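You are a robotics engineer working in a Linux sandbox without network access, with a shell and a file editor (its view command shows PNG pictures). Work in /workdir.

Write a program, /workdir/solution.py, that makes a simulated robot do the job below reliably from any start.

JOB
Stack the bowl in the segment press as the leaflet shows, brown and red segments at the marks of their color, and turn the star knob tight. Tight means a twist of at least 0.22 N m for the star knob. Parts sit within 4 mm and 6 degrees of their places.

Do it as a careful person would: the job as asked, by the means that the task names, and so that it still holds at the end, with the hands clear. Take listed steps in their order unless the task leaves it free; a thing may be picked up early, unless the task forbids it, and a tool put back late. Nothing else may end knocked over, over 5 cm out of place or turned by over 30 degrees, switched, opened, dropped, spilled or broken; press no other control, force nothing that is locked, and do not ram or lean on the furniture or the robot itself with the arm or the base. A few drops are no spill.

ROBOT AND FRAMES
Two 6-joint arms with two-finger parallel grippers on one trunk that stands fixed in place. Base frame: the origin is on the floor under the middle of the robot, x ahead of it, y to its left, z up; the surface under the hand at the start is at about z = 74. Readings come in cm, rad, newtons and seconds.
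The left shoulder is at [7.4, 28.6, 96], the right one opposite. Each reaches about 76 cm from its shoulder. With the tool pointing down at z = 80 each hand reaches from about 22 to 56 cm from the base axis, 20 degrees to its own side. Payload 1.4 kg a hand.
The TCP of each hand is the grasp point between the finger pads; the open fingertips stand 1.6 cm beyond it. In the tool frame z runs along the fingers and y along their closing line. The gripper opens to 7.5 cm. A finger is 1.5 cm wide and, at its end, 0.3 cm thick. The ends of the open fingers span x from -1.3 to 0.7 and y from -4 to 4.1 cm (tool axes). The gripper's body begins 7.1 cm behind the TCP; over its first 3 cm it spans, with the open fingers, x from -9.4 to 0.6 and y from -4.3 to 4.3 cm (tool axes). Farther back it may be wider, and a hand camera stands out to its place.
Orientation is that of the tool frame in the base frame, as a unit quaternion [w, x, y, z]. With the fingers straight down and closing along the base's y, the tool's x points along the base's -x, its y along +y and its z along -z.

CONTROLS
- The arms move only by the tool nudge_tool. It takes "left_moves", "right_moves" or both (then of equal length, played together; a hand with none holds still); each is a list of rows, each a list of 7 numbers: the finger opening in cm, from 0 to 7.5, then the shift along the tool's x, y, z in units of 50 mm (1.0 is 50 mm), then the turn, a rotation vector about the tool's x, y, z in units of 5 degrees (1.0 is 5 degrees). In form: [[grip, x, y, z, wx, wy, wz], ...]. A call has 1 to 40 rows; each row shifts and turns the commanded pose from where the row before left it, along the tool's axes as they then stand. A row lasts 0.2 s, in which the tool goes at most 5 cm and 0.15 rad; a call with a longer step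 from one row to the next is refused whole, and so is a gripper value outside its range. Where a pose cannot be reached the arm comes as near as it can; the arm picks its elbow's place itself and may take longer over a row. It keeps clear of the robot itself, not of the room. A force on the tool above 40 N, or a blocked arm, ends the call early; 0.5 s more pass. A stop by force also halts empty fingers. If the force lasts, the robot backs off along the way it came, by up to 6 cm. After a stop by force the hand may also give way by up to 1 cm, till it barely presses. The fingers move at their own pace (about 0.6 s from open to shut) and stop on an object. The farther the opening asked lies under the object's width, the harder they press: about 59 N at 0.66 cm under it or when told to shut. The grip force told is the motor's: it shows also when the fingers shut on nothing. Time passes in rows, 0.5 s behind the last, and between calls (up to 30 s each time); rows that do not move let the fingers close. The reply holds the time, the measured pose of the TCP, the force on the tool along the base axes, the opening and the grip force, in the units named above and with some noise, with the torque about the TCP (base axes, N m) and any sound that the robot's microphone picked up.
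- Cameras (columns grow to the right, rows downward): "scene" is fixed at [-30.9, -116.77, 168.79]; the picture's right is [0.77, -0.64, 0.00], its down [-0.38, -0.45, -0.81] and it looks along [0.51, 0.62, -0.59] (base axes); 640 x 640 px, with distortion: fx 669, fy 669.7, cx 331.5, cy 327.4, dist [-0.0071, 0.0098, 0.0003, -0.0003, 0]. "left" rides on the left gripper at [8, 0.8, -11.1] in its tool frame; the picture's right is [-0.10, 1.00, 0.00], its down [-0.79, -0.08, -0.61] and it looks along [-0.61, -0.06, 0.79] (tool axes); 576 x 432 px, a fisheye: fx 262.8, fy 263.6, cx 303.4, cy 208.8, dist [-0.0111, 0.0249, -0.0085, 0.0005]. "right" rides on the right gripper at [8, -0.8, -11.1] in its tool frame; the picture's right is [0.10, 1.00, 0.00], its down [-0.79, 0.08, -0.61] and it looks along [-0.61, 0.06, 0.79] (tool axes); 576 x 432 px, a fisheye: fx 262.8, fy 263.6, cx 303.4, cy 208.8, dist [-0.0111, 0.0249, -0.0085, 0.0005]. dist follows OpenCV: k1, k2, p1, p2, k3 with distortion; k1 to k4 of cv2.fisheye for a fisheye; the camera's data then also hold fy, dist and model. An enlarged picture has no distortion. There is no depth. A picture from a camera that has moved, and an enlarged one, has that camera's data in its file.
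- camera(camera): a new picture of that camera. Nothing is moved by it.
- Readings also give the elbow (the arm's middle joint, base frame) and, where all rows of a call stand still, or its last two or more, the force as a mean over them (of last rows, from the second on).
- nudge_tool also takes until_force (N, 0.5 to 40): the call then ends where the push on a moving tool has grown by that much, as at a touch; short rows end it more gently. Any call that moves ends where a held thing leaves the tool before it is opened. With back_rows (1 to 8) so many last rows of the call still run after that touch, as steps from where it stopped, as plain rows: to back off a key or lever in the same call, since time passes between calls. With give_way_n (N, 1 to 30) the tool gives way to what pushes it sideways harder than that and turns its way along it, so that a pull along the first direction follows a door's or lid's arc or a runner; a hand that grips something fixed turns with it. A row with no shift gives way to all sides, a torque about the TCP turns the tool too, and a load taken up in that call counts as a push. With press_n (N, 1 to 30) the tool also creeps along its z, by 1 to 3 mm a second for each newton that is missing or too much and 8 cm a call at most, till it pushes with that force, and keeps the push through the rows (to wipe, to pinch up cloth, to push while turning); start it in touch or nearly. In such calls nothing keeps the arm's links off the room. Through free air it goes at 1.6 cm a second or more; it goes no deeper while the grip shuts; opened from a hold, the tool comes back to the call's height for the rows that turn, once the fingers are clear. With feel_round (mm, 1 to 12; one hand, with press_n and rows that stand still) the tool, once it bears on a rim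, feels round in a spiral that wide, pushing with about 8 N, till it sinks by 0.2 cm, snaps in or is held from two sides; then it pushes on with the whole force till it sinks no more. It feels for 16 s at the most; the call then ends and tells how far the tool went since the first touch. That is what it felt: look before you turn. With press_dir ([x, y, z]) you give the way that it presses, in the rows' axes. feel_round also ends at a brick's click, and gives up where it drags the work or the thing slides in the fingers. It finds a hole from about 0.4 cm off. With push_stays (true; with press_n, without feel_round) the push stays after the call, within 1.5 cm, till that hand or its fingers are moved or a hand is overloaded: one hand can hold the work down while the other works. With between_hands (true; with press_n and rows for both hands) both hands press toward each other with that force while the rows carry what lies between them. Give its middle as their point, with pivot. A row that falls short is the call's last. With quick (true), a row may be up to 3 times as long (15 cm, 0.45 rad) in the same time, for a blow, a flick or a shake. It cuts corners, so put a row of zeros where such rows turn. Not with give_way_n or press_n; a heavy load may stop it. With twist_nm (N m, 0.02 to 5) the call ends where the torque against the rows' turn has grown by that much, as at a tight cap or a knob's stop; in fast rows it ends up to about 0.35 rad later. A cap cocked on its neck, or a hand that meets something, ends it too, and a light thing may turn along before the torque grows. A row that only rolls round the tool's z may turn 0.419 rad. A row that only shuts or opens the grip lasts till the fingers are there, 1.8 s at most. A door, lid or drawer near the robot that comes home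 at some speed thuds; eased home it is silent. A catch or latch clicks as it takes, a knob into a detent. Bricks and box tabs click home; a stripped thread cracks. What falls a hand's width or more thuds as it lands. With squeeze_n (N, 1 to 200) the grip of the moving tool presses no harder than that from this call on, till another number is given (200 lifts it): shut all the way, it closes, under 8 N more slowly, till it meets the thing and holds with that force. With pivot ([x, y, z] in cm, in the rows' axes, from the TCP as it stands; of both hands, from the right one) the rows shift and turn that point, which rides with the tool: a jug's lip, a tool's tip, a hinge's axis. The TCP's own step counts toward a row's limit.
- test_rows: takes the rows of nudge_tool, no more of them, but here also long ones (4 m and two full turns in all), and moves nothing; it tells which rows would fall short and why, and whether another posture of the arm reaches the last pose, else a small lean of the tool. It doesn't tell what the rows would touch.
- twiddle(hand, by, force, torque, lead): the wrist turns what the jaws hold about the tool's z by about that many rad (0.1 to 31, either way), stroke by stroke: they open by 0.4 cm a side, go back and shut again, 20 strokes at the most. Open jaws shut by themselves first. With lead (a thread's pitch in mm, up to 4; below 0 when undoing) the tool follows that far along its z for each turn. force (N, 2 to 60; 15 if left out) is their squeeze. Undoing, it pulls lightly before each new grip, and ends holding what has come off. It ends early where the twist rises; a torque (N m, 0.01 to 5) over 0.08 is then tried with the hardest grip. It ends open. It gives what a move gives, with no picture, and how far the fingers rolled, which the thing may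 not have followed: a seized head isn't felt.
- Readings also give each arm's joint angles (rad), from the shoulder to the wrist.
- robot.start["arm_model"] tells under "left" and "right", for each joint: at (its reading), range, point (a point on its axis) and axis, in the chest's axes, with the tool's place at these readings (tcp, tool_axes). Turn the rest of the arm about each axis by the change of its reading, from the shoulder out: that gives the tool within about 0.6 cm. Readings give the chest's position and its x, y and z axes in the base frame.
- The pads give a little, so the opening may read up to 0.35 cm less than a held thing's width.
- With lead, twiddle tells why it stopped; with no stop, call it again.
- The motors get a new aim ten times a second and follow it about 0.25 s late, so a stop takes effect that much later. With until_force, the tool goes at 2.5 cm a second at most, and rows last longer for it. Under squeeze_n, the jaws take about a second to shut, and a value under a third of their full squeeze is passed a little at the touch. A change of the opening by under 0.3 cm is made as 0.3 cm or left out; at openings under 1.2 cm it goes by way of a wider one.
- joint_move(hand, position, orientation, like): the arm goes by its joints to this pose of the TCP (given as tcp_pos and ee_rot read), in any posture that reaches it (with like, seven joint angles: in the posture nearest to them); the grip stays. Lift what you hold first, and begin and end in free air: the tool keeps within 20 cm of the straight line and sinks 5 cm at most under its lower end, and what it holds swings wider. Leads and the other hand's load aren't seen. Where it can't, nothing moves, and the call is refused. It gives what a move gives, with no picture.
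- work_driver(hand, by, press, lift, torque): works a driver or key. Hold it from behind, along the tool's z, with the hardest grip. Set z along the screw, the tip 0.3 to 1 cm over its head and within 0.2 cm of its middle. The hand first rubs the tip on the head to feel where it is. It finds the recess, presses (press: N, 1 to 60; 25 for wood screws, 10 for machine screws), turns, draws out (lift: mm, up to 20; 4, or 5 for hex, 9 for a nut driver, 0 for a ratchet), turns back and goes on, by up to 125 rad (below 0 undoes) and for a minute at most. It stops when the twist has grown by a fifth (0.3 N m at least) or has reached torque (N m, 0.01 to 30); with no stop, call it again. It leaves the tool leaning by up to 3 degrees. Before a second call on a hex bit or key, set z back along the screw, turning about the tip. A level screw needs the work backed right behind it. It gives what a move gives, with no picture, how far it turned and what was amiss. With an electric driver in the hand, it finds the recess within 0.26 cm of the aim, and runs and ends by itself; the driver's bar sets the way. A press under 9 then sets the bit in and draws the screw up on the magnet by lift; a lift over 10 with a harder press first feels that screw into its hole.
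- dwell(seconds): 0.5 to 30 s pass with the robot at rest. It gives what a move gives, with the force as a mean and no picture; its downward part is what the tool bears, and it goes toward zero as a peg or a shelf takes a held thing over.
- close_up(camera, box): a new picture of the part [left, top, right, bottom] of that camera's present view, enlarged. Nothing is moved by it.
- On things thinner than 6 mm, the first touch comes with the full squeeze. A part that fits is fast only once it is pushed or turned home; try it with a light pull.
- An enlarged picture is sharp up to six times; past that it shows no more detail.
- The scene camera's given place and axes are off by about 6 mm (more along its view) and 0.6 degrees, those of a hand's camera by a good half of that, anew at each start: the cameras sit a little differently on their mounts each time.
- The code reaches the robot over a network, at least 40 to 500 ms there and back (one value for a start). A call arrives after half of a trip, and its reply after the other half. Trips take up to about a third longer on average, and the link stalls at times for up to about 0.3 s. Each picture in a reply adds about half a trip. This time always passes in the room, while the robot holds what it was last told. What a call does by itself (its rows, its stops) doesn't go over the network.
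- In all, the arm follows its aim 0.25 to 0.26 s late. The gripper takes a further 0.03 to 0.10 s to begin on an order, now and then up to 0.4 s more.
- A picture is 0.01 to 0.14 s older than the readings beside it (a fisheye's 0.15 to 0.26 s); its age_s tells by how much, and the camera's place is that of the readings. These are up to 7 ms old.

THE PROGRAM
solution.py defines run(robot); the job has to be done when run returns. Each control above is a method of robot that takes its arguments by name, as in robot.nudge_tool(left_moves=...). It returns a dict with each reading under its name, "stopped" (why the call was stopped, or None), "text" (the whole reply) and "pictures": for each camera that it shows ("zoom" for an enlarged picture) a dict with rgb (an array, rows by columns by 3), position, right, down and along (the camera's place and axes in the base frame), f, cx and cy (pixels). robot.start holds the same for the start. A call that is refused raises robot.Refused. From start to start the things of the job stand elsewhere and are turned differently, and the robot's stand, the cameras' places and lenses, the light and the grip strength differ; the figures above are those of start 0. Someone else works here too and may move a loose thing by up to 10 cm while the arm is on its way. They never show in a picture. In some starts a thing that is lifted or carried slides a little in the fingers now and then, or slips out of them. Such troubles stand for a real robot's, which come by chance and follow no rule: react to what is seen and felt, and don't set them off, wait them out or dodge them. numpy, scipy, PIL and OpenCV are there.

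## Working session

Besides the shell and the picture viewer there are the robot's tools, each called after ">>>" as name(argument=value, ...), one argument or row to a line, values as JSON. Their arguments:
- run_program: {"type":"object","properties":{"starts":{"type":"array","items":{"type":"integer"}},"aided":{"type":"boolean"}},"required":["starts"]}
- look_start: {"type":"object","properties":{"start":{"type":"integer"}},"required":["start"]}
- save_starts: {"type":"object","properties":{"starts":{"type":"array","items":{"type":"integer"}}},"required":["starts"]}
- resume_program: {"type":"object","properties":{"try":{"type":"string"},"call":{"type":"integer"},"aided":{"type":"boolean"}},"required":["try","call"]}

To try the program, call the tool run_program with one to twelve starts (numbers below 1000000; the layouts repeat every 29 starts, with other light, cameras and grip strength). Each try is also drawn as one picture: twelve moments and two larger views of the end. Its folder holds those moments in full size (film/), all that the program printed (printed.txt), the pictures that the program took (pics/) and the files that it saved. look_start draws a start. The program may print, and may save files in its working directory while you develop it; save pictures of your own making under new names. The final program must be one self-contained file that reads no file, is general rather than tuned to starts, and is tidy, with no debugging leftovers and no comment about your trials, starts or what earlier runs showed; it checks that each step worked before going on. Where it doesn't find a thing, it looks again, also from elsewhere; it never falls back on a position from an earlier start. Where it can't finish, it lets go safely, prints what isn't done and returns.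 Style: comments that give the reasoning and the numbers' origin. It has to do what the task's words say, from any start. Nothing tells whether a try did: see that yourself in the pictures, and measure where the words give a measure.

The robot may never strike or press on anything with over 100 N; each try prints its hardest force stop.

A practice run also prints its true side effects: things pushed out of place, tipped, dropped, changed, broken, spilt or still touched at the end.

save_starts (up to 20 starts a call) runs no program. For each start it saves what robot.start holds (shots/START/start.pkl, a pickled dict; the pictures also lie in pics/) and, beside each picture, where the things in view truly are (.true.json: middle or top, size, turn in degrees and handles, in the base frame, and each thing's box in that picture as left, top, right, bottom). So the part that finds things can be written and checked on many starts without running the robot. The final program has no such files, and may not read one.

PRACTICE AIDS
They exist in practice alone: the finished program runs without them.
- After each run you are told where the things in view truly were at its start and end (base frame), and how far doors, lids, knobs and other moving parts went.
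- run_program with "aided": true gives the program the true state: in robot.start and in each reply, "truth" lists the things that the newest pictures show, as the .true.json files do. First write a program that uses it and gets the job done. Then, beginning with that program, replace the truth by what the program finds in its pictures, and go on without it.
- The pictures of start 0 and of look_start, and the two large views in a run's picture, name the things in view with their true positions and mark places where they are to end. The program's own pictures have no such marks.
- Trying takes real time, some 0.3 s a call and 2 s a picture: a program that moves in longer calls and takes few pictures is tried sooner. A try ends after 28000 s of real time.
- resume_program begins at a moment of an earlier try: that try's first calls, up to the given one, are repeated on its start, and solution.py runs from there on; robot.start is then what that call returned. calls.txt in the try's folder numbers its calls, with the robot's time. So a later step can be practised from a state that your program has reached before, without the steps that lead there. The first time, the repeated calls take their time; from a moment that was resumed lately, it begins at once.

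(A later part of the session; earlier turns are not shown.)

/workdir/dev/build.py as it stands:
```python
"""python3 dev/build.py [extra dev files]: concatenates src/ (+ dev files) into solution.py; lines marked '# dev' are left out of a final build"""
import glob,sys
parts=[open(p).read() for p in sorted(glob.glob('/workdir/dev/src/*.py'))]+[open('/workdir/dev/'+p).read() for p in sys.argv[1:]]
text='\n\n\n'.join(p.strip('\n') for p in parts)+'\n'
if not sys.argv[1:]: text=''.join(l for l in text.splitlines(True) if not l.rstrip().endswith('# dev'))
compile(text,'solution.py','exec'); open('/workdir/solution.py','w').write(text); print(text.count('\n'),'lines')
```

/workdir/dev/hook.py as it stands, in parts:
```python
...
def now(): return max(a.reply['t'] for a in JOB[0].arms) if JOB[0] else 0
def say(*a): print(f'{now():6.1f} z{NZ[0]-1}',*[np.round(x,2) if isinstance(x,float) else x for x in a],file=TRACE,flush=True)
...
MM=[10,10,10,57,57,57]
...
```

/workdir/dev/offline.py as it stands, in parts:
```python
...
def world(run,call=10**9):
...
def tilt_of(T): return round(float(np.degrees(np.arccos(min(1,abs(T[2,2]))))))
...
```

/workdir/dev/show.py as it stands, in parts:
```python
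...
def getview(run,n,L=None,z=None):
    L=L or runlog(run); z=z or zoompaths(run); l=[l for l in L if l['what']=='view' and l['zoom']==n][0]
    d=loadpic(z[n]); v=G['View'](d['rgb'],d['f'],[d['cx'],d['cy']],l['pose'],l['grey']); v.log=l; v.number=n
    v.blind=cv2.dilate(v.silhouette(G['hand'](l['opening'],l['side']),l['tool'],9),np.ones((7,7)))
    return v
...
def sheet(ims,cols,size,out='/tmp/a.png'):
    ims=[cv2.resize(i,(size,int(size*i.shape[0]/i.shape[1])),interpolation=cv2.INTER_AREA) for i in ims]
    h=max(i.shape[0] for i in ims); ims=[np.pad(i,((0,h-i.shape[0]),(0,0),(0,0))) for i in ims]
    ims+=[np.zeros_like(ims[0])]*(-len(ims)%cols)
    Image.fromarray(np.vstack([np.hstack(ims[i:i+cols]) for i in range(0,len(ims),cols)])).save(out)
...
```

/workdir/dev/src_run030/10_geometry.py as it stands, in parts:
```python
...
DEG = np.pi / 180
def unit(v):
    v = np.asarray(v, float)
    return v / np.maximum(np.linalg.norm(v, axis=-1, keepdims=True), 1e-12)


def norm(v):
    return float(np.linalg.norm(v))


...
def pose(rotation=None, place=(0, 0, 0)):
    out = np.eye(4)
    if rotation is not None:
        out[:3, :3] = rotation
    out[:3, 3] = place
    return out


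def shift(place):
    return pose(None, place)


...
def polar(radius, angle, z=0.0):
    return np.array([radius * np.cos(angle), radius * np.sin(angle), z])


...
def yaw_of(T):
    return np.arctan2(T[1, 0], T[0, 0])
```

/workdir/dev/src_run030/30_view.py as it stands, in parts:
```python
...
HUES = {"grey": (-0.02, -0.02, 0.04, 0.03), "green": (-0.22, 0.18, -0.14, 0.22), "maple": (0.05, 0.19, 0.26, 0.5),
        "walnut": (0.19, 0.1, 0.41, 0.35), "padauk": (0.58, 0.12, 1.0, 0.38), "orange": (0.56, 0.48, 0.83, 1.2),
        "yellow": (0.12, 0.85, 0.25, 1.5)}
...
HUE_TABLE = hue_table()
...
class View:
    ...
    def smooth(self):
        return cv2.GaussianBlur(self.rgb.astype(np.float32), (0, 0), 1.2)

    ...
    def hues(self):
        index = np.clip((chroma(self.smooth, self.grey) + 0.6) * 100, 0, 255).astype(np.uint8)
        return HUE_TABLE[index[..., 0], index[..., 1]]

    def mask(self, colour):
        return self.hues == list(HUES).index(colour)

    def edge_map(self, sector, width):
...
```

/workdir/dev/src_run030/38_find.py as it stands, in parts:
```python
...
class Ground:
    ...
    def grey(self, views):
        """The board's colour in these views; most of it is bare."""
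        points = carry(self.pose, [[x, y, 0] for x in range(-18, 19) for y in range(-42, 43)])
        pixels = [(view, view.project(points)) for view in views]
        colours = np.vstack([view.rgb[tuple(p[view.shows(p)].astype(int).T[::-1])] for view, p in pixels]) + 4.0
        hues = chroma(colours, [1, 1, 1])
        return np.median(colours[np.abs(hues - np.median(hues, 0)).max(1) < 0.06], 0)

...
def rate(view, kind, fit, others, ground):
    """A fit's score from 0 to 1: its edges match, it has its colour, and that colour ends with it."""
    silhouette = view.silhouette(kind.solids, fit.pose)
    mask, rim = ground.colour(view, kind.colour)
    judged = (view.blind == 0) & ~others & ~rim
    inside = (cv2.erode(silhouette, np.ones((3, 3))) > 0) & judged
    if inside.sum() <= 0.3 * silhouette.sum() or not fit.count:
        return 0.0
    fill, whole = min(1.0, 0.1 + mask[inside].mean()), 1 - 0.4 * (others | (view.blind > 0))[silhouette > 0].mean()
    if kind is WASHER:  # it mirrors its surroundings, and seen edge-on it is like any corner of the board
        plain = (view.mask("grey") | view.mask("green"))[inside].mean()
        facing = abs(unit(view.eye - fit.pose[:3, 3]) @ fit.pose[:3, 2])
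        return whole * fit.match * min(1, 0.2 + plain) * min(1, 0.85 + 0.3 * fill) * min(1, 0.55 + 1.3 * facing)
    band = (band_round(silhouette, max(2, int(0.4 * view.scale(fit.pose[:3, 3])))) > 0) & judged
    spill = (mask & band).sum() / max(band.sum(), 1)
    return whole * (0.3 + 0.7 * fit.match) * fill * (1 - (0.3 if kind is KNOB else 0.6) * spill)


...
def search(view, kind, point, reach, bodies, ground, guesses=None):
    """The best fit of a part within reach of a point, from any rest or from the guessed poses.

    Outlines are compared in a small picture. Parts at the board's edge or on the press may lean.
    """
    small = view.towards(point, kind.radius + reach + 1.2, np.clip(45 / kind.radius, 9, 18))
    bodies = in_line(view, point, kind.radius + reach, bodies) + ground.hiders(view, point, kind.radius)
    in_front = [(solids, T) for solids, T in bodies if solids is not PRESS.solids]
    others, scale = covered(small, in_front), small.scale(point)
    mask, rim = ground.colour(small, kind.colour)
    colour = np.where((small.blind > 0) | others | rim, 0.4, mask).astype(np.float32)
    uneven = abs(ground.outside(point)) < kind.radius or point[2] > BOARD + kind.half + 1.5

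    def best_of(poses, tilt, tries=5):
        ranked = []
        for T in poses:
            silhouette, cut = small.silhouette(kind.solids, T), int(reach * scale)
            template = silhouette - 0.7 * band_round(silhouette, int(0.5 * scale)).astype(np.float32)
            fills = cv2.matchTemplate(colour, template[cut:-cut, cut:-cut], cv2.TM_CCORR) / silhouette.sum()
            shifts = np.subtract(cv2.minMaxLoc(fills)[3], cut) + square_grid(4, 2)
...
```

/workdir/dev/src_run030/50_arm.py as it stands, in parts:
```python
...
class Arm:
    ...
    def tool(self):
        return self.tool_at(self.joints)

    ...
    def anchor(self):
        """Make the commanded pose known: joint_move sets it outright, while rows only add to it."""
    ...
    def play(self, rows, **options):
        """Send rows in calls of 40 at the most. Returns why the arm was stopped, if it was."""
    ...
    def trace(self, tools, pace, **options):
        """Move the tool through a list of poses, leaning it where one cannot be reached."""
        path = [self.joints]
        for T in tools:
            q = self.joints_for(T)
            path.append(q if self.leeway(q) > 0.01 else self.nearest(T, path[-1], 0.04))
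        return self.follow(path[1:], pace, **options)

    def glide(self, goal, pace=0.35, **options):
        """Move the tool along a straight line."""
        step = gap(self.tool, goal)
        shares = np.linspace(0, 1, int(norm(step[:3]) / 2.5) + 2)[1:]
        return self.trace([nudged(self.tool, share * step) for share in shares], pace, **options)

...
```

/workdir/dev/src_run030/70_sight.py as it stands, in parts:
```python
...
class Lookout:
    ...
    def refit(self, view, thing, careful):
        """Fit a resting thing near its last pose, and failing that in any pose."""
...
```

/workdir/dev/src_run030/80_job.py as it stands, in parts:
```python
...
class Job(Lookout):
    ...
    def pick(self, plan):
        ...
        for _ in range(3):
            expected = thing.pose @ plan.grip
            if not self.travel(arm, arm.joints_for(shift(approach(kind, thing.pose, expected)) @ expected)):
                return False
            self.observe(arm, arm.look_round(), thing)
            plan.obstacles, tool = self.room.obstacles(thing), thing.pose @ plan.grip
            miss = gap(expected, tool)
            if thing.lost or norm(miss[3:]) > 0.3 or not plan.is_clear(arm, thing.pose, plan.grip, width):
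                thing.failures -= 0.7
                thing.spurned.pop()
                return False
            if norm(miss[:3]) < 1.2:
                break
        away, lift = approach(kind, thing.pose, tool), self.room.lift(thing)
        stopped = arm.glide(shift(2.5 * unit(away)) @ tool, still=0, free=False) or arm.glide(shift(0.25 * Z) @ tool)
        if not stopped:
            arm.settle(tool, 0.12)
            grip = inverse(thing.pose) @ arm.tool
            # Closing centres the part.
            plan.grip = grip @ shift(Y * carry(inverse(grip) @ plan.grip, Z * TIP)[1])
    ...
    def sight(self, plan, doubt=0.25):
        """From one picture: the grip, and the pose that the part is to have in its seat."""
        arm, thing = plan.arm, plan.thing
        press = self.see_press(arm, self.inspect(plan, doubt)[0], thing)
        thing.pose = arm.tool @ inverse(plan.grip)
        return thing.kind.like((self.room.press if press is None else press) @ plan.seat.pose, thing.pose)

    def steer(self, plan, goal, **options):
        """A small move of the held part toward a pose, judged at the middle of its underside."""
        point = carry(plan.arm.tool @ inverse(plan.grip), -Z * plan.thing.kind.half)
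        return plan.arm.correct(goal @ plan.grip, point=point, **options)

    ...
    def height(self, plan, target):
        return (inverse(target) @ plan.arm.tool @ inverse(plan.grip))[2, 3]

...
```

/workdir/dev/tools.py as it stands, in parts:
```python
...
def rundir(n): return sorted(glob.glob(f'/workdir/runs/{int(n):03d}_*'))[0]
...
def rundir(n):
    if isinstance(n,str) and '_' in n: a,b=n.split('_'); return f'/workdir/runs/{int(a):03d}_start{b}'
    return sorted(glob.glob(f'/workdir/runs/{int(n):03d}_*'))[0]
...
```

```bash
cd /workdir/dev; cat > t_grey.py <<'E'
from offline import *
out=[]
for d in sorted(glob.glob('/workdir/runs/0[23]*_start*')):
    n,s=os.path.basename(d).split('_start')
    if int(n) not in (25,27,29,30): continue
    st=sorted(glob.glob(d+'/state_*.pkl'))
    if st:
        a=pickle.load(open(st[0],'rb'))['arms']; out.append((max(x['grey'].max() for x in a),f"{int(n)}_{s}:"+'/'.join(str(int(x['grey'][1])) for x in a)))
print(' '.join(o[1] for o in sorted(out)))
E
python3 t_grey.py; python3 show.py 30_148 4 360 raw 1 3 5 8 10 12 14 18
```

```text
25_82:121/118 29_122:115/127 29_110:109/127 27_106:131/128 30_147:122/132 30_152:132/130 30_168:117/126 25_84:129/101 27_103:120/130 30_162:129/123 25_64:132/130 30_149:127/130 30_158:131/130 25_66:124/134 27_100:135/138 27_99:134/115 25_83:131/135 29_124:132/136 30_160:121/139 25_72:133/134 29_114:135/133 29_116:139/128 30_146:91/139 25_79:140/131 27_88:130/141 29_113:128/144 25_68:144/136 30_150:148/131 25_63:141/149 27_91:139/144 27_96:130/144 30_156:146/144 29_126:126/136 25_75:152/143 27_102:135/151 29_111:146/131 29_115:143/156 29_112:132/148 27_89:150/157 25_61:146/155 29_109:137/151 27_94:164/126 27_98:155/166 29_107:167/163 27_87:163/125 25_76:163/167 30_154:172/146 30_148:170/258
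```

View /tmp/a.png

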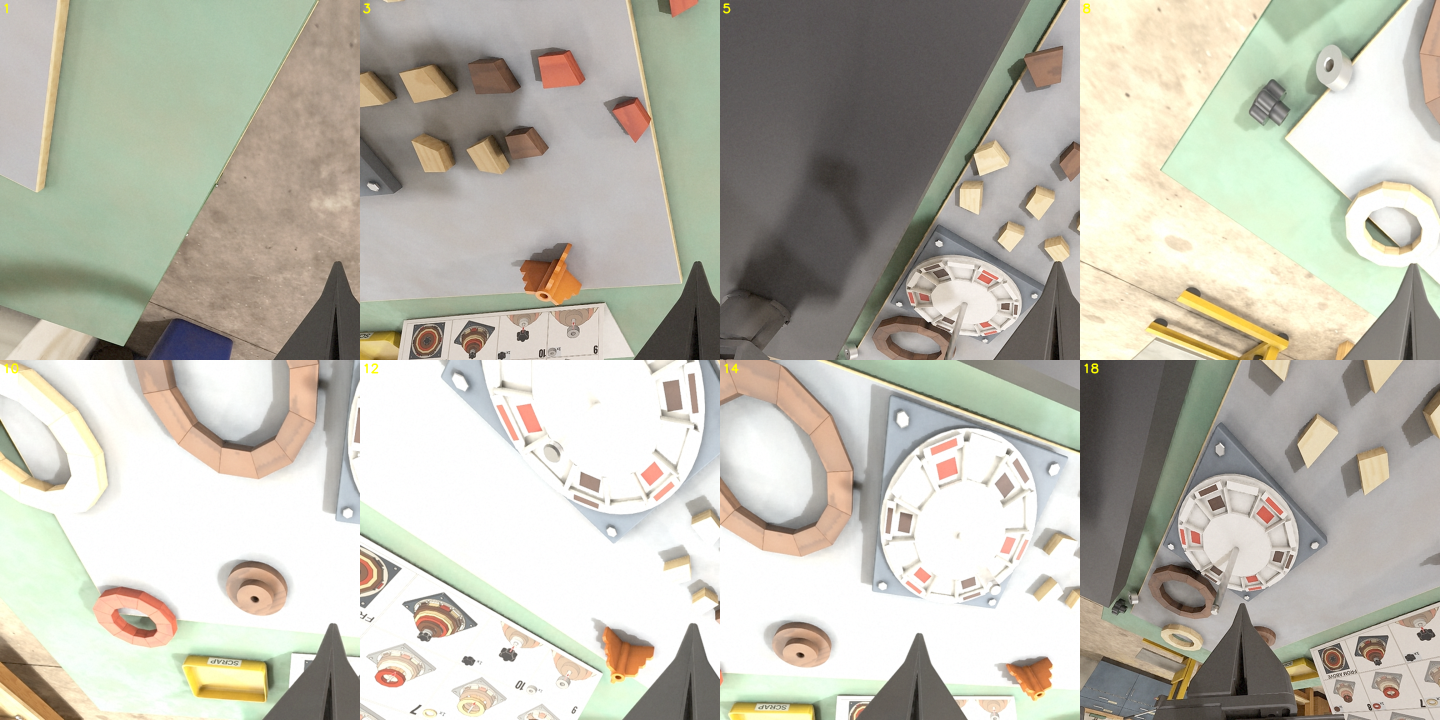

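```bash
cd /workdir/dev; grep -m1 " map" ../runs/030_start148/trace.txt; grep "LEFT\|NOT SEEN\|  press" ../runs/030_start148/trace.txt | cut -c1-110 | head -24; python3 - <<'E'
import pickle,glob,numpy as np,cv2
from PIL import Image
ims=[]
for r in ('030_start148','030_start146','030_start154','025_start61'):
    s=pickle.load(open(f'/workdir/runs/{r}/start.pkl','rb'))
    ims.append(np.vstack([cv2.resize(s['pictures'][c]['rgb'],(288,216)) for c in ('left','right')]))
    print(r,s['left_tcp_pos'],s['right_tcp_pos'],[(s['pictures'][c]['rgb'].mean().round(),np.median(s['pictures'][c]['rgb'])) for c in('left','right')])
Image.fromarray(np.hstack(ims)).save('/tmp/a.png')
E
```

```text
  82.7 z21 map wr[ 27 -41]t1 mrLOST prLOST ss[52  4]t0 bd[ 50 -40]t0 ms[34  4]t1 ms[27 -5]t0 ms[27  2]t0 ms[19  3]t0 ms[20 -3]t0 ms[33 -2]t0 ws[19 14]t0 ws[27  9]t1 ws[33  9]t0 ps[31 22]t0 ps[27 16]t0 ps[23 29]t1 sk[ 16 -62]t88 ww[ 17 -54]t48
 188.2 z41 LEFT walnut segment [ 0.6  0.2  0.  -0.1 -0.3 -0.4] 0.75 97
 210.3 z44    press right 0.51 551 [ 1.  -3.  -1.  -0.4  0.1 -0.1]
 228.7 z53 LEFT walnut segment [-0.2  0.5  0.1  0.4  0.2 -0.7] 0.86 99
 289.1 z68 LEFT padauk segment [ 0.5  0.3  0.1  0.1 -0.4  0.6] 0.9 112
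 327.2 z72    press right 0.55 357 [-0.7 -0.5 -0.8  0.2 -0.1  0.1]
 327.2 z73    press right 0.47 666 [-0.6 -0.5 -1.2 -0.1 -0.1 -0. ]
 329.9 z74    press right 0.51 642 [-0.6 -0.  -0.6  0.1 -0.1  0.1]
 331.7 z75    press right 0.49 626 [-0.7 -0.4 -0.2  0.2  0.1  0.1]
 333.6 z76    press right 0.51 601 [-0.6  0.1 -0.1  0.1  0.   0.2]
 335.5 z77    press right 0.5 596 [-0.5 -0.3 -0.4  0.1  0.1  0. ]
 337.4 z78    press right 0.49 598 [-0.6 -0.4 -0.4  0.1  0.1  0.2]
 339.3 z79    press right 0.47 590 [-0.6 -0.2 -0.3  0.1  0.   0.1]
 344.1 z80    press right 0.48 549 [-0.4 -0.2 -0.3  0.2 -0.1  0.2]
 348.0 z81    press right 0.51 675 [-1.7  0.3 -0.8  0.1  0.   0. ]
 348.0 z81 LEFT padauk segment [ 0.4  0.2  0.1  0.4 -0.3 -0.7] 0.88 96
 437.2 z98 LEFT padauk segment [ 0.7 -0.5 -0.  -0.   0.  -0.9] 0.72 98
 546.4 z129 LEFT walnut segment [-0.1  0.6  0.   0.2 -0.   0.8] 0.69 97
 617.1 z143 LEFT maple segment [ 0.5 -0.4  0.  -0.1  0.2 -0.1] 0.77 91
 665.9 z153 LEFT maple segment [-0.4  0.4 -0.   0.  -0.  -0.2] 0.89 98
 717.2 z163 LEFT maple segment [ 0.5  0.3  0.1 -0.   0.1  0. ] 0.73 91
 824.2 z201 LEFT maple segment [ 0.3  0.2  0.   0.1  0.2 -0.2] 0.58 91
1221.1 z250 LEFT maple segment [ 0.2 -0.3  0.   0.2  0.3  0.2] 0.8 93
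030_start148 [27.21, 4.95, 98.01] [30.6, -25.25, 97.74] [(np.float64(109.0), np.float64(120.0)), (np.float64(161.0), np.float64(178.0))]
030_start146 [28.24, 42.25, 97.52] [29.52, -15.6, 97.83] [(np.float64(59.0), np.float64(63.0)), (np.float64(95.0), np.float64(97.0))]
030_start154 [30.18, 37.01, 102.73] [27.14, 1.17, 98.04] [(np.float64(111.0), np.float64(118.0)), (np.float64(102.0), np.float64(103.0))]
025_start61 [31.75, 9.85, 97.96] [31.51, -24.13, 97.79] [(np.float64(100.0), np.float64(112.0)), (np.float64(100.0), np.float64(106.0))]
```

View /tmp/a.png

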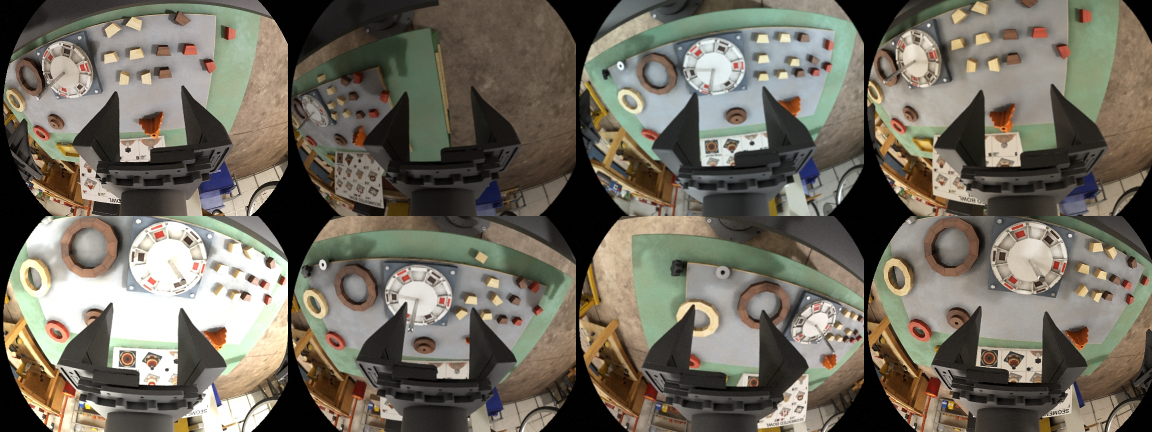

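>>> save_starts(
  starts=[200,201,202,203,204,205,206,207,208,209,210,211,212,213,214,215,216,217,218,219],
)

```text
shots/200: start.pkl, pics/000_scene.true.json, pics/000_right.true.json, pics/000_left.true.json
shots/201: start.pkl, pics/000_scene.true.json, pics/000_right.true.json, pics/000_left.true.json
shots/202: start.pkl, pics/000_scene.true.json, pics/000_right.true.json, pics/000_left.true.json
shots/203: start.pkl, pics/000_scene.true.json, pics/000_right.true.json, pics/000_left.true.json
shots/204: start.pkl, pics/000_scene.true.json, pics/000_right.true.json, pics/000_left.true.json
shots/205: start.pkl, pics/000_scene.true.json, pics/000_right.true.json, pics/000_left.true.json
shots/206: start.pkl, pics/000_scene.true.json, pics/000_right.true.json, pics/000_left.true.json
shots/207: start.pkl, pics/000_scene.true.json, pics/000_right.true.json, pics/000_left.true.json
shots/208: start.pkl, pics/000_scene.true.json, pics/000_right.true.json, pics/000_left.true.json
shots/209: start.pkl, pics/000_scene.true.json, pics/000_right.true.json, pics/000_left.true.json
shots/210: start.pkl, pics/000_scene.true.json, pics/000_right.true.json, pics/000_left.true.json
shots/211: start.pkl, pics/000_scene.true.json, pics/000_right.true.json, pics/000_left.true.json
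shots/212: start.pkl, pics/000_scene.true.json, pics/000_right.true.json, pics/000_left.true.json
shots/213: start.pkl, pics/000_scene.true.json, pics/000_right.true.json, pics/000_left.true.json
shots/214: start.pkl, pics/000_scene.true.json, pics/000_right.true.json, pics/000_left.true.json
shots/215: start.pkl, pics/000_scene.true.json, pics/000_right.true.json, pics/000_left.true.json
shots/216: start.pkl, pics/000_scene.true.json, pics/000_right.true.json, pics/000_left.true.json
shots/217: start.pkl, pics/000_scene.true.json, pics/000_right.true.json, pics/000_left.true.json
shots/218: start.pkl, pics/000_scene.true.json, pics/000_right.true.json, pics/000_left.true.json
shots/219: start.pkl, pics/000_scene.true.json, pics/000_right.true.json, pics/000_left.true.json
```

>>> save_starts(
  starts=[220,221,222,223,224,225,226,227,228,229,230,231,232,233,234,235,236,237,238,239],
)

```text
shots/220: start.pkl, pics/000_scene.true.json, pics/000_right.true.json, pics/000_left.true.json
shots/221: start.pkl, pics/000_scene.true.json, pics/000_right.true.json, pics/000_left.true.json
shots/222: start.pkl, pics/000_scene.true.json, pics/000_right.true.json, pics/000_left.true.json
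shots/223: start.pkl, pics/000_scene.true.json, pics/000_right.true.json, pics/000_left.true.json
shots/224: start.pkl, pics/000_scene.true.json, pics/000_right.true.json, pics/000_left.true.json
shots/225: start.pkl, pics/000_scene.true.json, pics/000_right.true.json, pics/000_left.true.json
shots/226: start.pkl, pics/000_scene.true.json, pics/000_right.true.json, pics/000_left.true.json
shots/227: start.pkl, pics/000_scene.true.json, pics/000_right.true.json, pics/000_left.true.json
shots/228: start.pkl, pics/000_scene.true.json, pics/000_right.true.json, pics/000_left.true.json
shots/229: start.pkl, pics/000_scene.true.json, pics/000_right.true.json, pics/000_left.true.json
shots/230: start.pkl, pics/000_scene.true.json, pics/000_right.true.json, pics/000_left.true.json
shots/231: start.pkl, pics/000_scene.true.json, pics/000_right.true.json, pics/000_left.true.json
shots/232: start.pkl, pics/000_scene.true.json, pics/000_right.true.json, pics/000_left.true.json
shots/233: start.pkl, pics/000_scene.true.json, pics/000_right.true.json, pics/000_left.true.json
shots/234: start.pkl, pics/000_scene.true.json, pics/000_right.true.json, pics/000_left.true.json
shots/235: start.pkl, pics/000_scene.true.json, pics/000_right.true.json, pics/000_left.true.json
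shots/236: start.pkl, pics/000_scene.true.json, pics/000_right.true.json, pics/000_left.true.json
shots/237: start.pkl, pics/000_scene.true.json, pics/000_right.true.json, pics/000_left.true.json
shots/238: start.pkl, pics/000_scene.true.json, pics/000_right.true.json, pics/000_left.true.json
shots/239: start.pkl, pics/000_scene.true.json, pics/000_right.true.json, pics/000_left.true.json
```

>>> save_starts(
  starts=[240,241,242,243,244,245,246,247,248,249,250,251,252,253,254,255,256,257,258,259],
)

```text
shots/240: start.pkl, pics/000_scene.true.json, pics/000_right.true.json, pics/000_left.true.json
shots/241: start.pkl, pics/000_scene.true.json, pics/000_right.true.json, pics/000_left.true.json
shots/242: start.pkl, pics/000_scene.true.json, pics/000_right.true.json, pics/000_left.true.json
shots/243: start.pkl, pics/000_scene.true.json, pics/000_right.true.json, pics/000_left.true.json
shots/244: start.pkl, pics/000_scene.true.json, pics/000_right.true.json, pics/000_left.true.json
shots/245: start.pkl, pics/000_scene.true.json, pics/000_right.true.json, pics/000_left.true.json
shots/246: start.pkl, pics/000_scene.true.json, pics/000_right.true.json, pics/000_left.true.json
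shots/247: start.pkl, pics/000_scene.true.json, pics/000_right.true.json, pics/000_left.true.json
shots/248: start.pkl, pics/000_scene.true.json, pics/000_right.true.json, pics/000_left.true.json
shots/249: start.pkl, pics/000_scene.true.json, pics/000_right.true.json, pics/000_left.true.json
shots/250: start.pkl, pics/000_scene.true.json, pics/000_right.true.json, pics/000_left.true.json
shots/251: start.pkl, pics/000_scene.true.json, pics/000_right.true.json, pics/000_left.true.json
shots/252: start.pkl, pics/000_scene.true.json, pics/000_right.true.json, pics/000_left.true.json
shots/253: start.pkl, pics/000_scene.true.json, pics/000_right.true.json, pics/000_left.true.json
shots/254: start.pkl, pics/000_scene.true.json, pics/000_right.true.json, pics/000_left.true.json
shots/255: start.pkl, pics/000_scene.true.json, pics/000_right.true.json, pics/000_left.true.json
shots/256: start.pkl, pics/000_scene.true.json, pics/000_right.true.json, pics/000_left.true.json
shots/257: start.pkl, pics/000_scene.true.json, pics/000_right.true.json, pics/000_left.true.json
shots/258: start.pkl, pics/000_scene.true.json, pics/000_right.true.json, pics/000_left.true.json
shots/259: start.pkl, pics/000_scene.true.json, pics/000_right.true.json, pics/000_left.true.json
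```

>>> save_starts(
  starts=[260,261,262,263,264,265,266,267,268,269,270,271,272,273,274,275,276,277,278,279],
)

```text
shots/260: start.pkl, pics/000_scene.true.json, pics/000_right.true.json, pics/000_left.true.json
shots/261: start.pkl, pics/000_scene.true.json, pics/000_right.true.json, pics/000_left.true.json
shots/262: start.pkl, pics/000_scene.true.json, pics/000_right.true.json, pics/000_left.true.json
shots/263: start.pkl, pics/000_scene.true.json, pics/000_right.true.json, pics/000_left.true.json
shots/264: start.pkl, pics/000_scene.true.json, pics/000_right.true.json, pics/000_left.true.json
shots/265: start.pkl, pics/000_scene.true.json, pics/000_right.true.json, pics/000_left.true.json
shots/266: start.pkl, pics/000_scene.true.json, pics/000_right.true.json, pics/000_left.true.json
shots/267: start.pkl, pics/000_scene.true.json, pics/000_right.true.json, pics/000_left.true.json
shots/268: start.pkl, pics/000_scene.true.json, pics/000_right.true.json, pics/000_left.true.json
shots/269: start.pkl, pics/000_scene.true.json, pics/000_right.true.json, pics/000_left.true.json
shots/270: start.pkl, pics/000_scene.true.json, pics/000_right.true.json, pics/000_left.true.json
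shots/271: start.pkl, pics/000_scene.true.json, pics/000_right.true.json, pics/000_left.true.json
shots/272: start.pkl, pics/000_scene.true.json, pics/000_right.true.json, pics/000_left.true.json
shots/273: start.pkl, pics/000_scene.true.json, pics/000_right.true.json, pics/000_left.true.json
shots/274: start.pkl, pics/000_scene.true.json, pics/000_right.true.json, pics/000_left.true.json
shots/275: start.pkl, pics/000_scene.true.json, pics/000_right.true.json, pics/000_left.true.json
shots/276: start.pkl, pics/000_scene.true.json, pics/000_right.true.json, pics/000_left.true.json
shots/277: start.pkl, pics/000_scene.true.json, pics/000_right.true.json, pics/000_left.true.json
shots/278: start.pkl, pics/000_scene.true.json, pics/000_right.true.json, pics/000_left.true.json
shots/279: start.pkl, pics/000_scene.true.json, pics/000_right.true.json, pics/000_left.true.json
```

```bash
cd /workdir/dev; cat > t_expo.py <<'E'
import pickle,glob,os,numpy as np,cv2
rows=[]
for p in glob.glob('/workdir/shots/*/start.pkl')+glob.glob('/workdir/runs/0[23]*_start*/start.pkl'):
    n=int(os.path.basename(os.path.dirname(p)).split('start')[-1])
    if any(r[0]==n for r in rows): continue
    s=pickle.load(open(p,'rb')); r=[n]
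    for c in('left','right'):
        im=s['pictures'][c]['rgb']; f=im[345:375,270:340].astype(float)   # gripper body: the same in all
        r+=[f.mean(),(im[40:200,100:480].min(-1)>245).mean()]
    rows.append(r)
a=np.array(rows); print(len(a))
v=np.r_[a[:,1],a[:,3]]; print('body pct',np.percentile(v,[0,2,10,50,90,98,100]).round())
L=[(r[k],f'{r[0]}{"LR"[k//2]}(l{r[0]%29}):{r[k]:.0f}/{r[k+1]:.2f}',r[k+1]) for r in rows for k in(1,3)]
print('dark',[x[1] for x in sorted(L)[:8]]); print('bright',[x[1] for x in sorted(L)[-8:]]); print('clipped',[x[1] for x in sorted(L,key=lambda x:x[2])[-12:]])
E
python3 t_expo.py
```

```text
181
body pct [20. 29. 33. 41. 49. 57. 78.]
dark ['48R(l19):20/0.00', '202R(l28):26/0.00', '160R(l15):26/0.00', '31R(l2):28/0.00', '224R(l21):28/0.00', '46L(l17):28/0.00', '84R(l26):29/0.00', '240L(l8):29/0.00']
bright ['154L(l9):57/0.00', '57L(l28):57/0.00', '0L(l0):58/0.02', '211L(l8):59/0.00', '261L(l0):60/0.00', '260L(l28):60/0.00', '34L(l5):67/0.03', '148R(l3):78/0.50']
clipped ['19R(l19):41/0.00', '57L(l28):57/0.00', '17R(l17):48/0.00', '116L(l0):41/0.00', '266L(l5):53/0.02', '0L(l0):58/0.02', '150L(l5):39/0.03', '211R(l8):44/0.03', '34L(l5):67/0.03', '52R(l23):55/0.06', '11R(l11):54/0.09', '148R(l3):78/0.50']
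```

```bash
cd /workdir/dev; cat > t_clip.py <<'E'
from offline import *
np.set_printoptions(suppress=True,linewidth=220,precision=2)
run='30_148'; cols=np.array([[128,128,128],[0,160,0],[255,230,120],[110,60,20],[255,0,0],[255,140,0],[255,255,0]],np.uint8); ims=[]
for z in (8,10,14,202):
    v=getview(run,z); ims.append(cols[v.hues])
    if z==10: print(v.smooth[int(225*1.6),int(135*1.6)],v.smooth[int(275*1.6),int(115*1.6)],v.smooth[int(60*1.6),int(60*1.6)],v.smooth[int(105*1.6),int(230*1.6)],v.grey)
sheet(ims,4,300)
E
python3 t_clip.py
```

```text
[211.36 208.69 202.09] [247.49 188.44 150.76] [254.84 254.8  252.63] [235.44 178.67 141.92] [140. 140. 140.]
```

View /tmp/a.png

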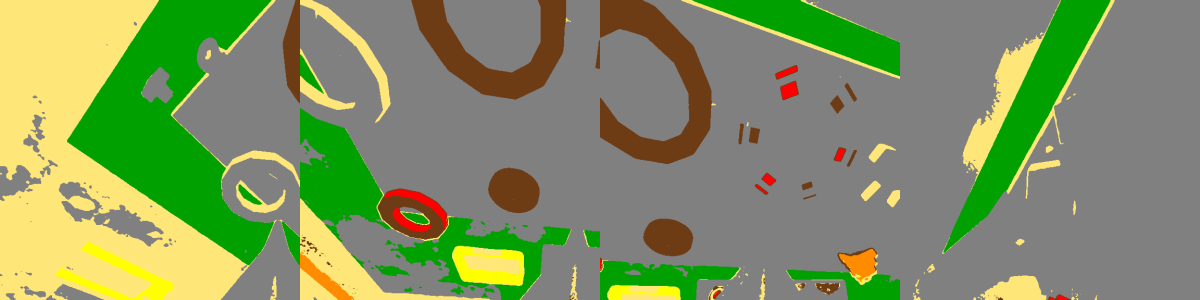

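```bash
cd /workdir/dev; python3 - <<'E'
def sub(p,a,b):
    s=open(p).read(); assert s.count(a)==1,(p,a); open(p,'w').write(s.replace(a,b))
sub('src/30_view.py','''        return HUE_TABLE[index[..., 0], index[..., 1]]

    def mask(self, colour):
        return self.hues == list(HUES).index(colour)
''','''        hues = np.array(list(HUES))[HUE_TABLE[index[..., 0], index[..., 1]]]
        # Where its red is clipped, padauk takes on the hue of walnut, which is too dark to be clipped itself.
        return np.where((hues == "walnut") & (self.smooth[..., 0] > 250), "padauk", hues)

    def mask(self, colour):
        return self.hues == colour

    def burnt(self, colour):
        """The pixels that may have a colour but are too bright to show it: maple, if the board is nearly white."""
        return (self.smooth[..., 1] > 243) & (colour == "maple" and self.grey[1] > 190)
'''.replace('''        hues = np.array(list(HUES))[HUE_TABLE[index[..., 0], index[..., 1]]]
''','''        hues, number = HUE_TABLE[index[..., 0], index[..., 1]], list(HUES).index
''').replace('''(hues == "walnut") & (self.smooth[..., 0] > 250), "padauk", hues)''','''(hues == number("walnut")) & (self.smooth[..., 0] > 250), number("padauk"), hues)''').replace("self.hues == colour","self.hues == list(HUES).index(colour)"))
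sub('src/38_find.py','''    fill, whole = min(1.0, 0.1 + mask[inside].mean()), 1 - 0.4 * (others | (view.blind > 0))[silhouette > 0].mean()
''','''    fill = min(1.0, 0.1 + np.maximum(mask, 0.8 * view.burnt(kind.colour))[inside].mean())
    whole = 1 - 0.4 * (others | (view.blind > 0))[silhouette > 0].mean()
''')
sub('src/38_find.py','''    colour = np.where((small.blind > 0) | others | rim, 0.4, mask).astype(np.float32)
''','''    unknown = (small.blind > 0) | others | rim | small.burnt(kind.colour) & ~mask
    colour = np.where(unknown, 0.4, mask).astype(np.float32)
''')
E
cat > t_clip.py <<'E'
from offline import *
import re
np.set_printoptions(suppress=True,linewidth=220,precision=1)
run='30_148'; call=0
for l in open(rundir(run)+'/trace.txt'):
    m=re.search(r'PLAN \[call (\d+)',l)
    if m: call=int(m[1])
    m=re.search(r'z(\d+) +refit TARGET maple segment \[(.*?)\] (\S+)',l)
    if m and int(m[1])<285:
        job=world(run,call); p=np.array(m[2].split(),float); t=min(job.room.things,key=lambda t:99 if t.pose is None else norm(t.pose[:3,3]-p))
        v=getview(run,int(m[1])); f=job.refit(v,t,True); print(m[1],v.log['side'],m[3],'->',round(f.score,2),round(f.match,2),f.pose[:3,3],tilt_of(f.pose),round(yaw_of(f.pose)/DEG))
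E
python3 t_clip.py; python3 t_map.py 30_148
```

```text
131 right 0.84 -> 0.95 0.93 [27.5 -4.8 76.9] 1 1
145 left 0.93 -> 0.93 0.9 [27.6  1.8 76.6] 0 4
154 right 0.61 -> 0.93 0.9 [34.3 -2.4 76.9] 1 -109
165 right 0.62 -> 0.82 0.75 [34.8  3.7 77. ] 1 90
202 right 0.22 -> 0.78 0.82 [20.4 -2.9 77. ] 1 25
205 right 0.85 -> 0.85 0.98 [19.8  2.7 77.3] 1 -31
206 right 0.17 -> 0.78 0.84 [20.4 -2.9 77.1] 1 25
208 right 0.39 -> 0.88 0.92 [20.4 -2.9 77. ] 0 25
211 left 0.78 -> 0.77 0.98 [20.2  2.6 76.6] 2 -31
213 right 0.22 -> 0.83 0.87 [20.3 -2.9 77. ] 1 25
217 right 0.13 -> 0.8 0.83 [20.3 -2.9 77. ] 1 25
220 right 0.13 -> 0.79 0.83 [20.3 -2.9 77. ] 1 25
230 left 0.94 -> 0.94 0.97 [18.6  6.2 76.7] 90 18
233 left 0.96 -> 0.93 0.93 [23.5  7.2 77. ] 88 47
234 right 0.96 -> 0.96 0.96 [23.1  7.3 77.4] 89 49
237 right 0.88 -> 0.87 0.81 [22.9  6.3 77.2] 2 -119
238 right 0.43 -> 0.8 0.74 [23.1  6.3 77.1] 1 -119
240 right 0.56 -> 0.91 0.88 [23.1  6.3 77.1] 1 -119
251 right 0.37 -> 0.84 0.85 [20.3 -2.9 77. ] 1 25
261 right 0.15 -> 0.81 0.85 [20.3 -2.9 77. ] 1 25
271 right 0.15 -> 0.82 0.86 [20.3 -2.9 77. ] 1 25
281 right 0.16 -> 0.82 0.85 [20.3 -2.8 77. ] 1 25
30_148 ['maple ring#0 [ 34.9 -61.1  76.5] t0 z1.0 s0.65 d99.0', 'padauk ring#0 [ 57.9 -59.2  76.8] t0 z1.0 s0.80 d99.0', 'maple segment#4 [20.3 -2.7 77. ] t1 z1.0 s0.69 d0.8', 'maple segment#5 [34.2 -2.1 76.7] t1 z1.0 s0.59 d1.1', 'star knob#1 [ 19.8 -16.7  73.4] t89 z-0.0 s0.56 d45.2'] 26
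```

```bash
cd /workdir/dev; python3 - <<'E'
def sub(p,a,b):
    s=open(p).read(); assert s.count(a)==1,(p,a); open(p,'w').write(s.replace(a,b))
sub('src/80_job.py','''                thing.failures -= 0.7
                thing.spurned.pop()
''','''                thing.failures -= 0.7
                if not thing.lost:  # else the next attempt is to look from another side
                    thing.spurned.pop()
''')
E
awk '$2~/^z(25[3-9]|26[0-2]|32[0-3]|34[3-8])$/' ../runs/030_start149/trace.txt | grep -v "gate\|  step" | cut -c1-200 | head -50
```

```text
1166.9 z257   stall [-1.3 -0.8 -2.2  0.5 -0.7  0.1] [-1.7 -1.   0. ]
1166.9 z258 down [-1.4 -0.7 -2.1  0.4 -0.7  0. ]
1166.9 z258    !! nudge_tool stops so far: 1, the hardest at 40 N stopped in row 5 (right hand): the force on the tool passed its limit at 40 N (the readings are from after the stop)
1170.4 z258   sink [-1.7 -1.5 -1.6  0.5  0.1 -0.1] [0.1 0.7 0.7] 43.5
1171.4 z259 seat [-1.8 -0.8 -1.2  0.3  0.2  0.1] [0.4 0.2 0.7]
1175.5 z260 LEFT walnut ring [-1.3 -0.6 -1.3  0.1 -0.1  0.9] 0.83 444
1175.5 z260 PLAN [call 686] maple ring [ 45.1 -54.9  76.7] t0 lean 10 pinch 0 right -> seat 0 effort 0 lean 10 cost 11 cpu 111 wall 1688
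1183.5 z261    refit TARGET maple ring [ 45.1 -54.9  76.7] 0.84 [-1.4 -2.8  0.1 -0.6  0.3  0.4]
1191.9 z262    held 0.83 387 [-2.6 -0.   0.4 -0.1 -0.2 -2. ] open 2.4
1428.3 z320   stall [-0.6  1.5 -1.5  0.5  0.3  0.1] [-0.7  1.9  0. ]
1428.3 z321 down [-0.7  1.4 -1.6  0.5  0.3  0.1]
1442.8 z322 thread [-0.2 -1.7 -1.9 -0.1 -0.  -1.1]
1445.5 z322 pull [ 1.  -0.4  8.1 -0.3 -0.1 -0.2]
1453.3 z323    held 0.68 347 [-0.5 -0.   0.3  0.1 -2.6  0.1] open 4.22
1767.6 z343 stroke [  0.1  -0.1 161.8] False False 4.2
1778.1 z344    !! nudge_tool stops so far: 1, the hardest at 40 N stopped in row 4 (right hand): the torque grew by the amount asked
1780.7 z344 stroke [  0.1  -0.  161.9] True False 4.22
1800.4 z345 stroke [  0.   -0.2 161.8] False False 4.22
1800.4 z345    !! nudge_tool right hand out of reach, approached as far as the arm can: row 1 (row 1: the arm can't take that pose from this posture; short by 0.0 cm and 0.07 rad) stops so far: 1, the
1814.3 z346    !! nudge_tool stops so far: 1, the hardest at 40 N stopped in row 4 (right hand): the torque grew by the amount asked
1816.8 z346 stroke [ -0.   -0.2 161.9] True False 4.25
1825.2 z347    !! nudge_tool stops so far: 1, the hardest at 40 N stopped in row 12 (right hand): the torque grew by the amount asked
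1830.1 z347 stroke [  0.   -0.1 161.6] False True 4.2
1833.5 z348 knob at [  0.   -0.1 162.3]
1844.1 z348 END cpu 127.8 wall 3036.62
```

```bash
cd /workdir/dev; awk '/PLAN \[/{if(p)print p, "stalls",n; p=$1" "$2" "$6" "$7" "substr($0,index($0,"lean"),70); n=0} /stall/{n++}' ../runs/030_start147/trace.txt | awk '$NF>3' | cut -c1-150;  awk '$2~/^z2(0[5-9]|1[0-9])$/' ../runs/030_start147/trace.txt | cut -c1-130 | head -40
```

```text
209.1 z34 walnut segment lean 11 pinch 0 right -> seat -60 effort 0 lean 10 cost 11 cpu 57 wall stalls 4
444.9 z82 padauk segment lean 29 pinch 0 left -> seat 0 effort 0 lean 30 cost 15 cpu 66 wall 69 stalls 16
869.5 z178 maple segment lean 1 pinch 0 right -> seat -90 effort 0 lean 0 cost 10 cpu 84 wall 1 stalls 20
1068.6 z244 maple segment lean 6 pinch 0 right -> seat 30 effort 0 lean 5 cost 10 cpu 92 wall 15 stalls 20
1253.2 z308 maple segment lean 15 pinch 0 right -> seat -30 effort 0 lean 15 cost 11 cpu 99 wall stalls 7
 961.8 z206 gate [  0.2   1.  -10.9   0.1   0.1   0.3]
 964.0 z207 gate [ 0.2  0.5 -5.5 -0.  -0.4 -0.3]
 966.4 z208 gate [-1.2 -0.  -2.9 -0.1 -0.1  0.1]
 968.6 z209 gate [ 0.2  0.6  0.7  0.1 -0.6  0.1]
 970.9 z210 gate [ 0.1  0.3  1.7 -0.3 -0.6  0. ]
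 973.4 z210   step [ 1.2  0.7 -6.1 -0.4 -0.5  0. ] [0.1 1.  4.5]
 974.9 z210   step [ 1.2  0.8 -6.2 -0.4 -0.5  0. ] [-2.   0.1  6.5]
 974.9 z211   stall [ 1.1  1.  -6.5 -0.4 -0.4 -0. ] [1.2 0.9 0. ]
 977.1 z211   step [ 1.   1.1 -6.5 -0.4 -0.4 -0. ] [-2.2  0.2  6.5]
 977.1 z212   stall [ 1.   1.  -6.4 -0.4 -0.4 -0. ] [2.5 2.2 0. ]
 979.4 z212   step [ 1.1  0.8 -6.4 -0.4 -0.4 -0. ] [-3.8 -0.4  6.3]
 979.4 z213   stall [ 0.9  1.  -6.4 -0.5 -0.3 -0. ] [2.9 2.8 0. ]
 981.6 z213   step [ 0.7  1.  -6.5 -0.5 -0.3  0. ] [-1.4  0.1  6.6]
 981.6 z214   stall [ 0.8  1.  -6.4 -0.5 -0.4 -0. ] [2.8 2.9 0. ]
 981.6 z215 down [ 0.8  1.  -6.4 -0.4 -0.4 -0. ]
 989.1 z217 gate [-1.3 -0.  -9.1  0.   0.3  0.3]
 991.3 z218 gate [ 0.4 -0.4 -4.4  0.  -0.3  0.1]
 993.6 z219 gate [ 1.9 -0.  -0.8  0.2 -0.8  0.1]
```

```bash
cd /workdir/dev; awk '$2~/^z(1[89][0-9]|2[0-9][0-9]|30[0-9])$/' ../runs/030_start147/trace.txt | grep -E "down|PLAN|LEFT|->|held" | cut -c8-125; awk '$2~/^z(8[2-9]|9[0-9]|1[0-3][0-9])$/' ../runs/030_start147/trace.txt | grep -E "down|PLAN|LEFT|->|held" | cut -c8-125
```

```text
z180    held 0.83 106 [-1.6  0.1  0.6 -0.4 -1.1  0.1] open 2.3
z194 down [-0.2  1.9 -8.2  1.   0.4  0.1]
z204 down [-1.3  0.1 -4.1  0.  -0.   0.3]
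z215 down [ 0.8  1.  -6.4 -0.4 -0.4 -0. ]
z228 down [ 0.8  0.9 -6.7  0.7 -0.  -0.1]
z241 down [ 0.3  1.4 -6.9  0.1 -0.  -0. ]
z242    held 0.81 110 [-0.2  0.2  0.2 -0.3 -0.1 -0.2] open 2.3
z242 REPLAN True
z242   -> right -> [39.2 -6.7] t0 effort 1 lean 1
z244 PLAN [call 598] maple segment [44.2 -2.2 76.8] t1 lean 6 pinch 0 right -> seat 30 effort 0 lean 5 cost 10 cpu 92 
z246    held 0.88 122 [-0.7  0.2  0.4 -0.6  2.7 -0.1] open 2.3
z259 down [ 1.5  0.8 -8.3 -0.3 -0.6  0.2]
z271 down [ 1.4  0.6 -8.   0.4 -0.6  0. ]
z282 down [-0.9 -1.3 -3.8 -0.8 -0.6  0.2]
z295 down [ 1.2  0.7 -7.9  0.5 -0.  -0.1]
z305 down [ 1.9  0.4 -8.2  0.7  0.1 -0.1]
z306    held 0.9 106 [ 0.   0.  -0.  -0.2  0.3  0. ] open 2.3
z306 REPLAN True
z306   -> right -> [31.7 -5.1] t0 effort 1 lean 5
z307    held 0.89 122 [ 0.2 -0.2 -0.4  0.5 -2.3  0.7] open 2.3
z308 PLAN [call 731] maple segment [43.4  4.1 76.8] t1 lean 15 pinch 0 right -> seat -30 effort 0 lean 15 cost 11 cpu 
z82 LEFT walnut segment [0.1 0.4 0.1 0.2 0.2 0.2] 0.94 134
z82 PLAN [call 214] padauk segment [35.3 22.9 77. ] t2 lean 29 pinch 0 left -> seat 0 effort 0 lean 30 cost 15 cpu 66 
z84    held 0.93 113 [-1.4 -0.2  0.9  0.4 -0.   0.5] open 2.3
z94 down [-0.3 -0.  -7.5  0.9  0.9  0.3]
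z107 down [-0.3 -0.6 -9.4  0.1  0.9  0.3]
z119 down [-1.8 -0.8 -5.5  1.2  1.4 -0.4]
z132 down [ 0.2  1.4 -8.5  1.7  0.9  0.6]
z137 down [-1.7  0.5  0.5  0.1 -1.  -0.2]
z138 LEFT padauk segment [ 0.5 -0.1 -0.1  0.3 -0.2  1.1] 0.79 96
z138 PLAN [call 338] padauk segment [42.6 25.5 75. ] t90 lean 44 pinch 1 left -> [40.9 18.8] t90 effort 2 lean 40 cost
```

```bash
cd /workdir/dev; cat > t_stalls.py <<'E'
import glob,re,sys,collections,numpy as np
H=collections.Counter(); per=[]; rows=[]
for d in sorted(sum((glob.glob(f'/workdir/runs/{p}_start*') for p in sys.argv[1:]),[])):
    kind=None; st=[]; fails=0
    for l in open(d+'/trace.txt'):
        if 'PLAN [' in l: kind='segment' in l
        if not kind: continue
        v=[np.array(x.split(),float) for x in re.findall(r'\[([-\d. ]+)\]',l)]
        if ' stall ' in l: st.append(v[0])
        if ' down ' in l:
            ok=v[0][2]>-2.5; H[len(st),ok]+=1; fails+=not ok
            for a,b in zip(st,st[1:]+[v[0]]): rows.append((np.hypot(*a[:2]),a[2],np.hypot(*(b-a)[:2]),b[2]-a[2]))
            st=[]
    per.append(fails)
print(sorted(H.items())); print('failed attempts per try',sorted(per))
r=np.array(rows); r=r[r[:,1]<-2.5]
for lo,hi in((0,.5),(.5,1),(1,1.5),(1.5,2),(2,9)):
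    m=(r[:,0]>=lo)&(r[:,0]<hi); print(lo,hi,m.sum(),'went on',(r[m,3]>1).mean().round(2),'moved',np.percentile(r[m,2],[25,50,75]).round(2))
E
python3 t_stalls.py 025 027 029 030
```

```text
[((0, np.False_), 9), ((0, np.True_), 438), ((1, np.False_), 4), ((1, np.True_), 87), ((2, np.False_), 1), ((2, np.True_), 33), ((3, np.False_), 1), ((3, np.True_), 9), ((4, np.False_), 242), ((4, np.True_), 7)]
failed attempts per try [1, 1, 1, 1, 1, 2, 2, 2, 2, 2, 2, 3, 3, 3, 3, 3, 3, 3, 3, 4, 4, 4, 4, 4, 5, 5, 5, 5, 5, 6, 6, 6, 7, 7, 7, 8, 8, 8, 8, 9, 9, 9, 9, 10, 10, 14, 14, 16]
0 0.5 75 went on 0.17 moved [0.1  0.1  0.32]
0.5 1 173 went on 0.08 moved [0.  0.1 0.2]
1 1.5 185 went on 0.17 moved [0.   0.1  0.32]
1.5 2 232 went on 0.07 moved [0.   0.1  0.14]
2 9 413 went on 0.1 moved [0.   0.1  0.22]
```

```bash
cd /workdir/dev; cat > exp_enter.py <<'E'
XR=np.random.default_rng()
_line_up=Job.line_up; FIRST=[None]
def line_up(self,plan,target,offset):
    if FIRST[0] is not plan: FIRST[0]=plan; offset=polar(0.12,XR.uniform(0,7))
    self.off=offset
    return _line_up(self,plan,target,offset)
Job.line_up=line_up
def enter(self, plan, target, offset):
    arm=plan.arm; offset=self.off; variant='BCD'[XR.integers(3)]; t0=now()
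    end, stalls = max(plan.seat.gate - 1.3, 0), 0
    while stalls < 4 and self.height(plan, target) > end + 0.12:
        before, lead = self.height(plan, target), 0.15 if stalls and variant=='B' else 0.5
        goal = shift(offset) @ target @ shift(Z * max(before - lead, end - 0.08))
        self.steer(plan, goal, pace=0.12, free=False)
        say("  step", self.miss(plan, target @ shift(Z * end)) * MM, plan.arm.force)
        if self.height(plan, target) > before - 0.1:
            stalls, target = stalls + 1, self.sight(plan)
            miss = self.miss(plan, target)
            say("  stall", miss * MM, variant)
            if norm(miss[3:]) > 0.1 or -miss[2] < end + 0.25: break
            side=miss[:3]*[1,1,0]
            if variant=='B':
                offset = offset*(stalls>1) + side + 0.25*unit(side); offset *= min(1, 1.0 / max(norm(offset), 1e-6))
            elif variant=='C':
                arm.play([(arm.aim,[0.0]*6)],press_n=8,feel_round=3,press_dir=(-arm.tool[2,:3]).tolist())
                arm.aim,arm.anchored=arm.read.copy(),False; arm.anchor(); break
            elif stalls<4:
                offset=0*Z; arm.glide(shift(side+Z*0.3)@arm.tool,0.2,free=False)
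                target=self.sight(plan); say('  hop',self.miss(plan,target)*MM)
        else:
            offset = 0.5 * offset
    target = self.sight(plan)
    say("down", self.miss(plan, target @ shift(Z * end)) * MM, variant, stalls, round(now()-t0))
    return target, self.height(plan, target) < end + (0.45 if end else 0.25)
Job.enter=enter
_init=Job.__init__
def init(self,robot): _init(self,robot); self.steps=self.steps[:2]
Job.__init__=init
Job.tighten=lambda self,seat: True
E
python3 build.py exp_enter.py hook.py; cat opt_rod.py | cut -c1-200
```

```text
2795 lines
CAP=1500
def leaflet(): return [[Seat(SPIDER, 3.3, angle=60 * DEG)],[Seat(DISC, 10.55)], [Seat(WASHER, 13.55)], [Seat(KNOB, 15.6)]]
```

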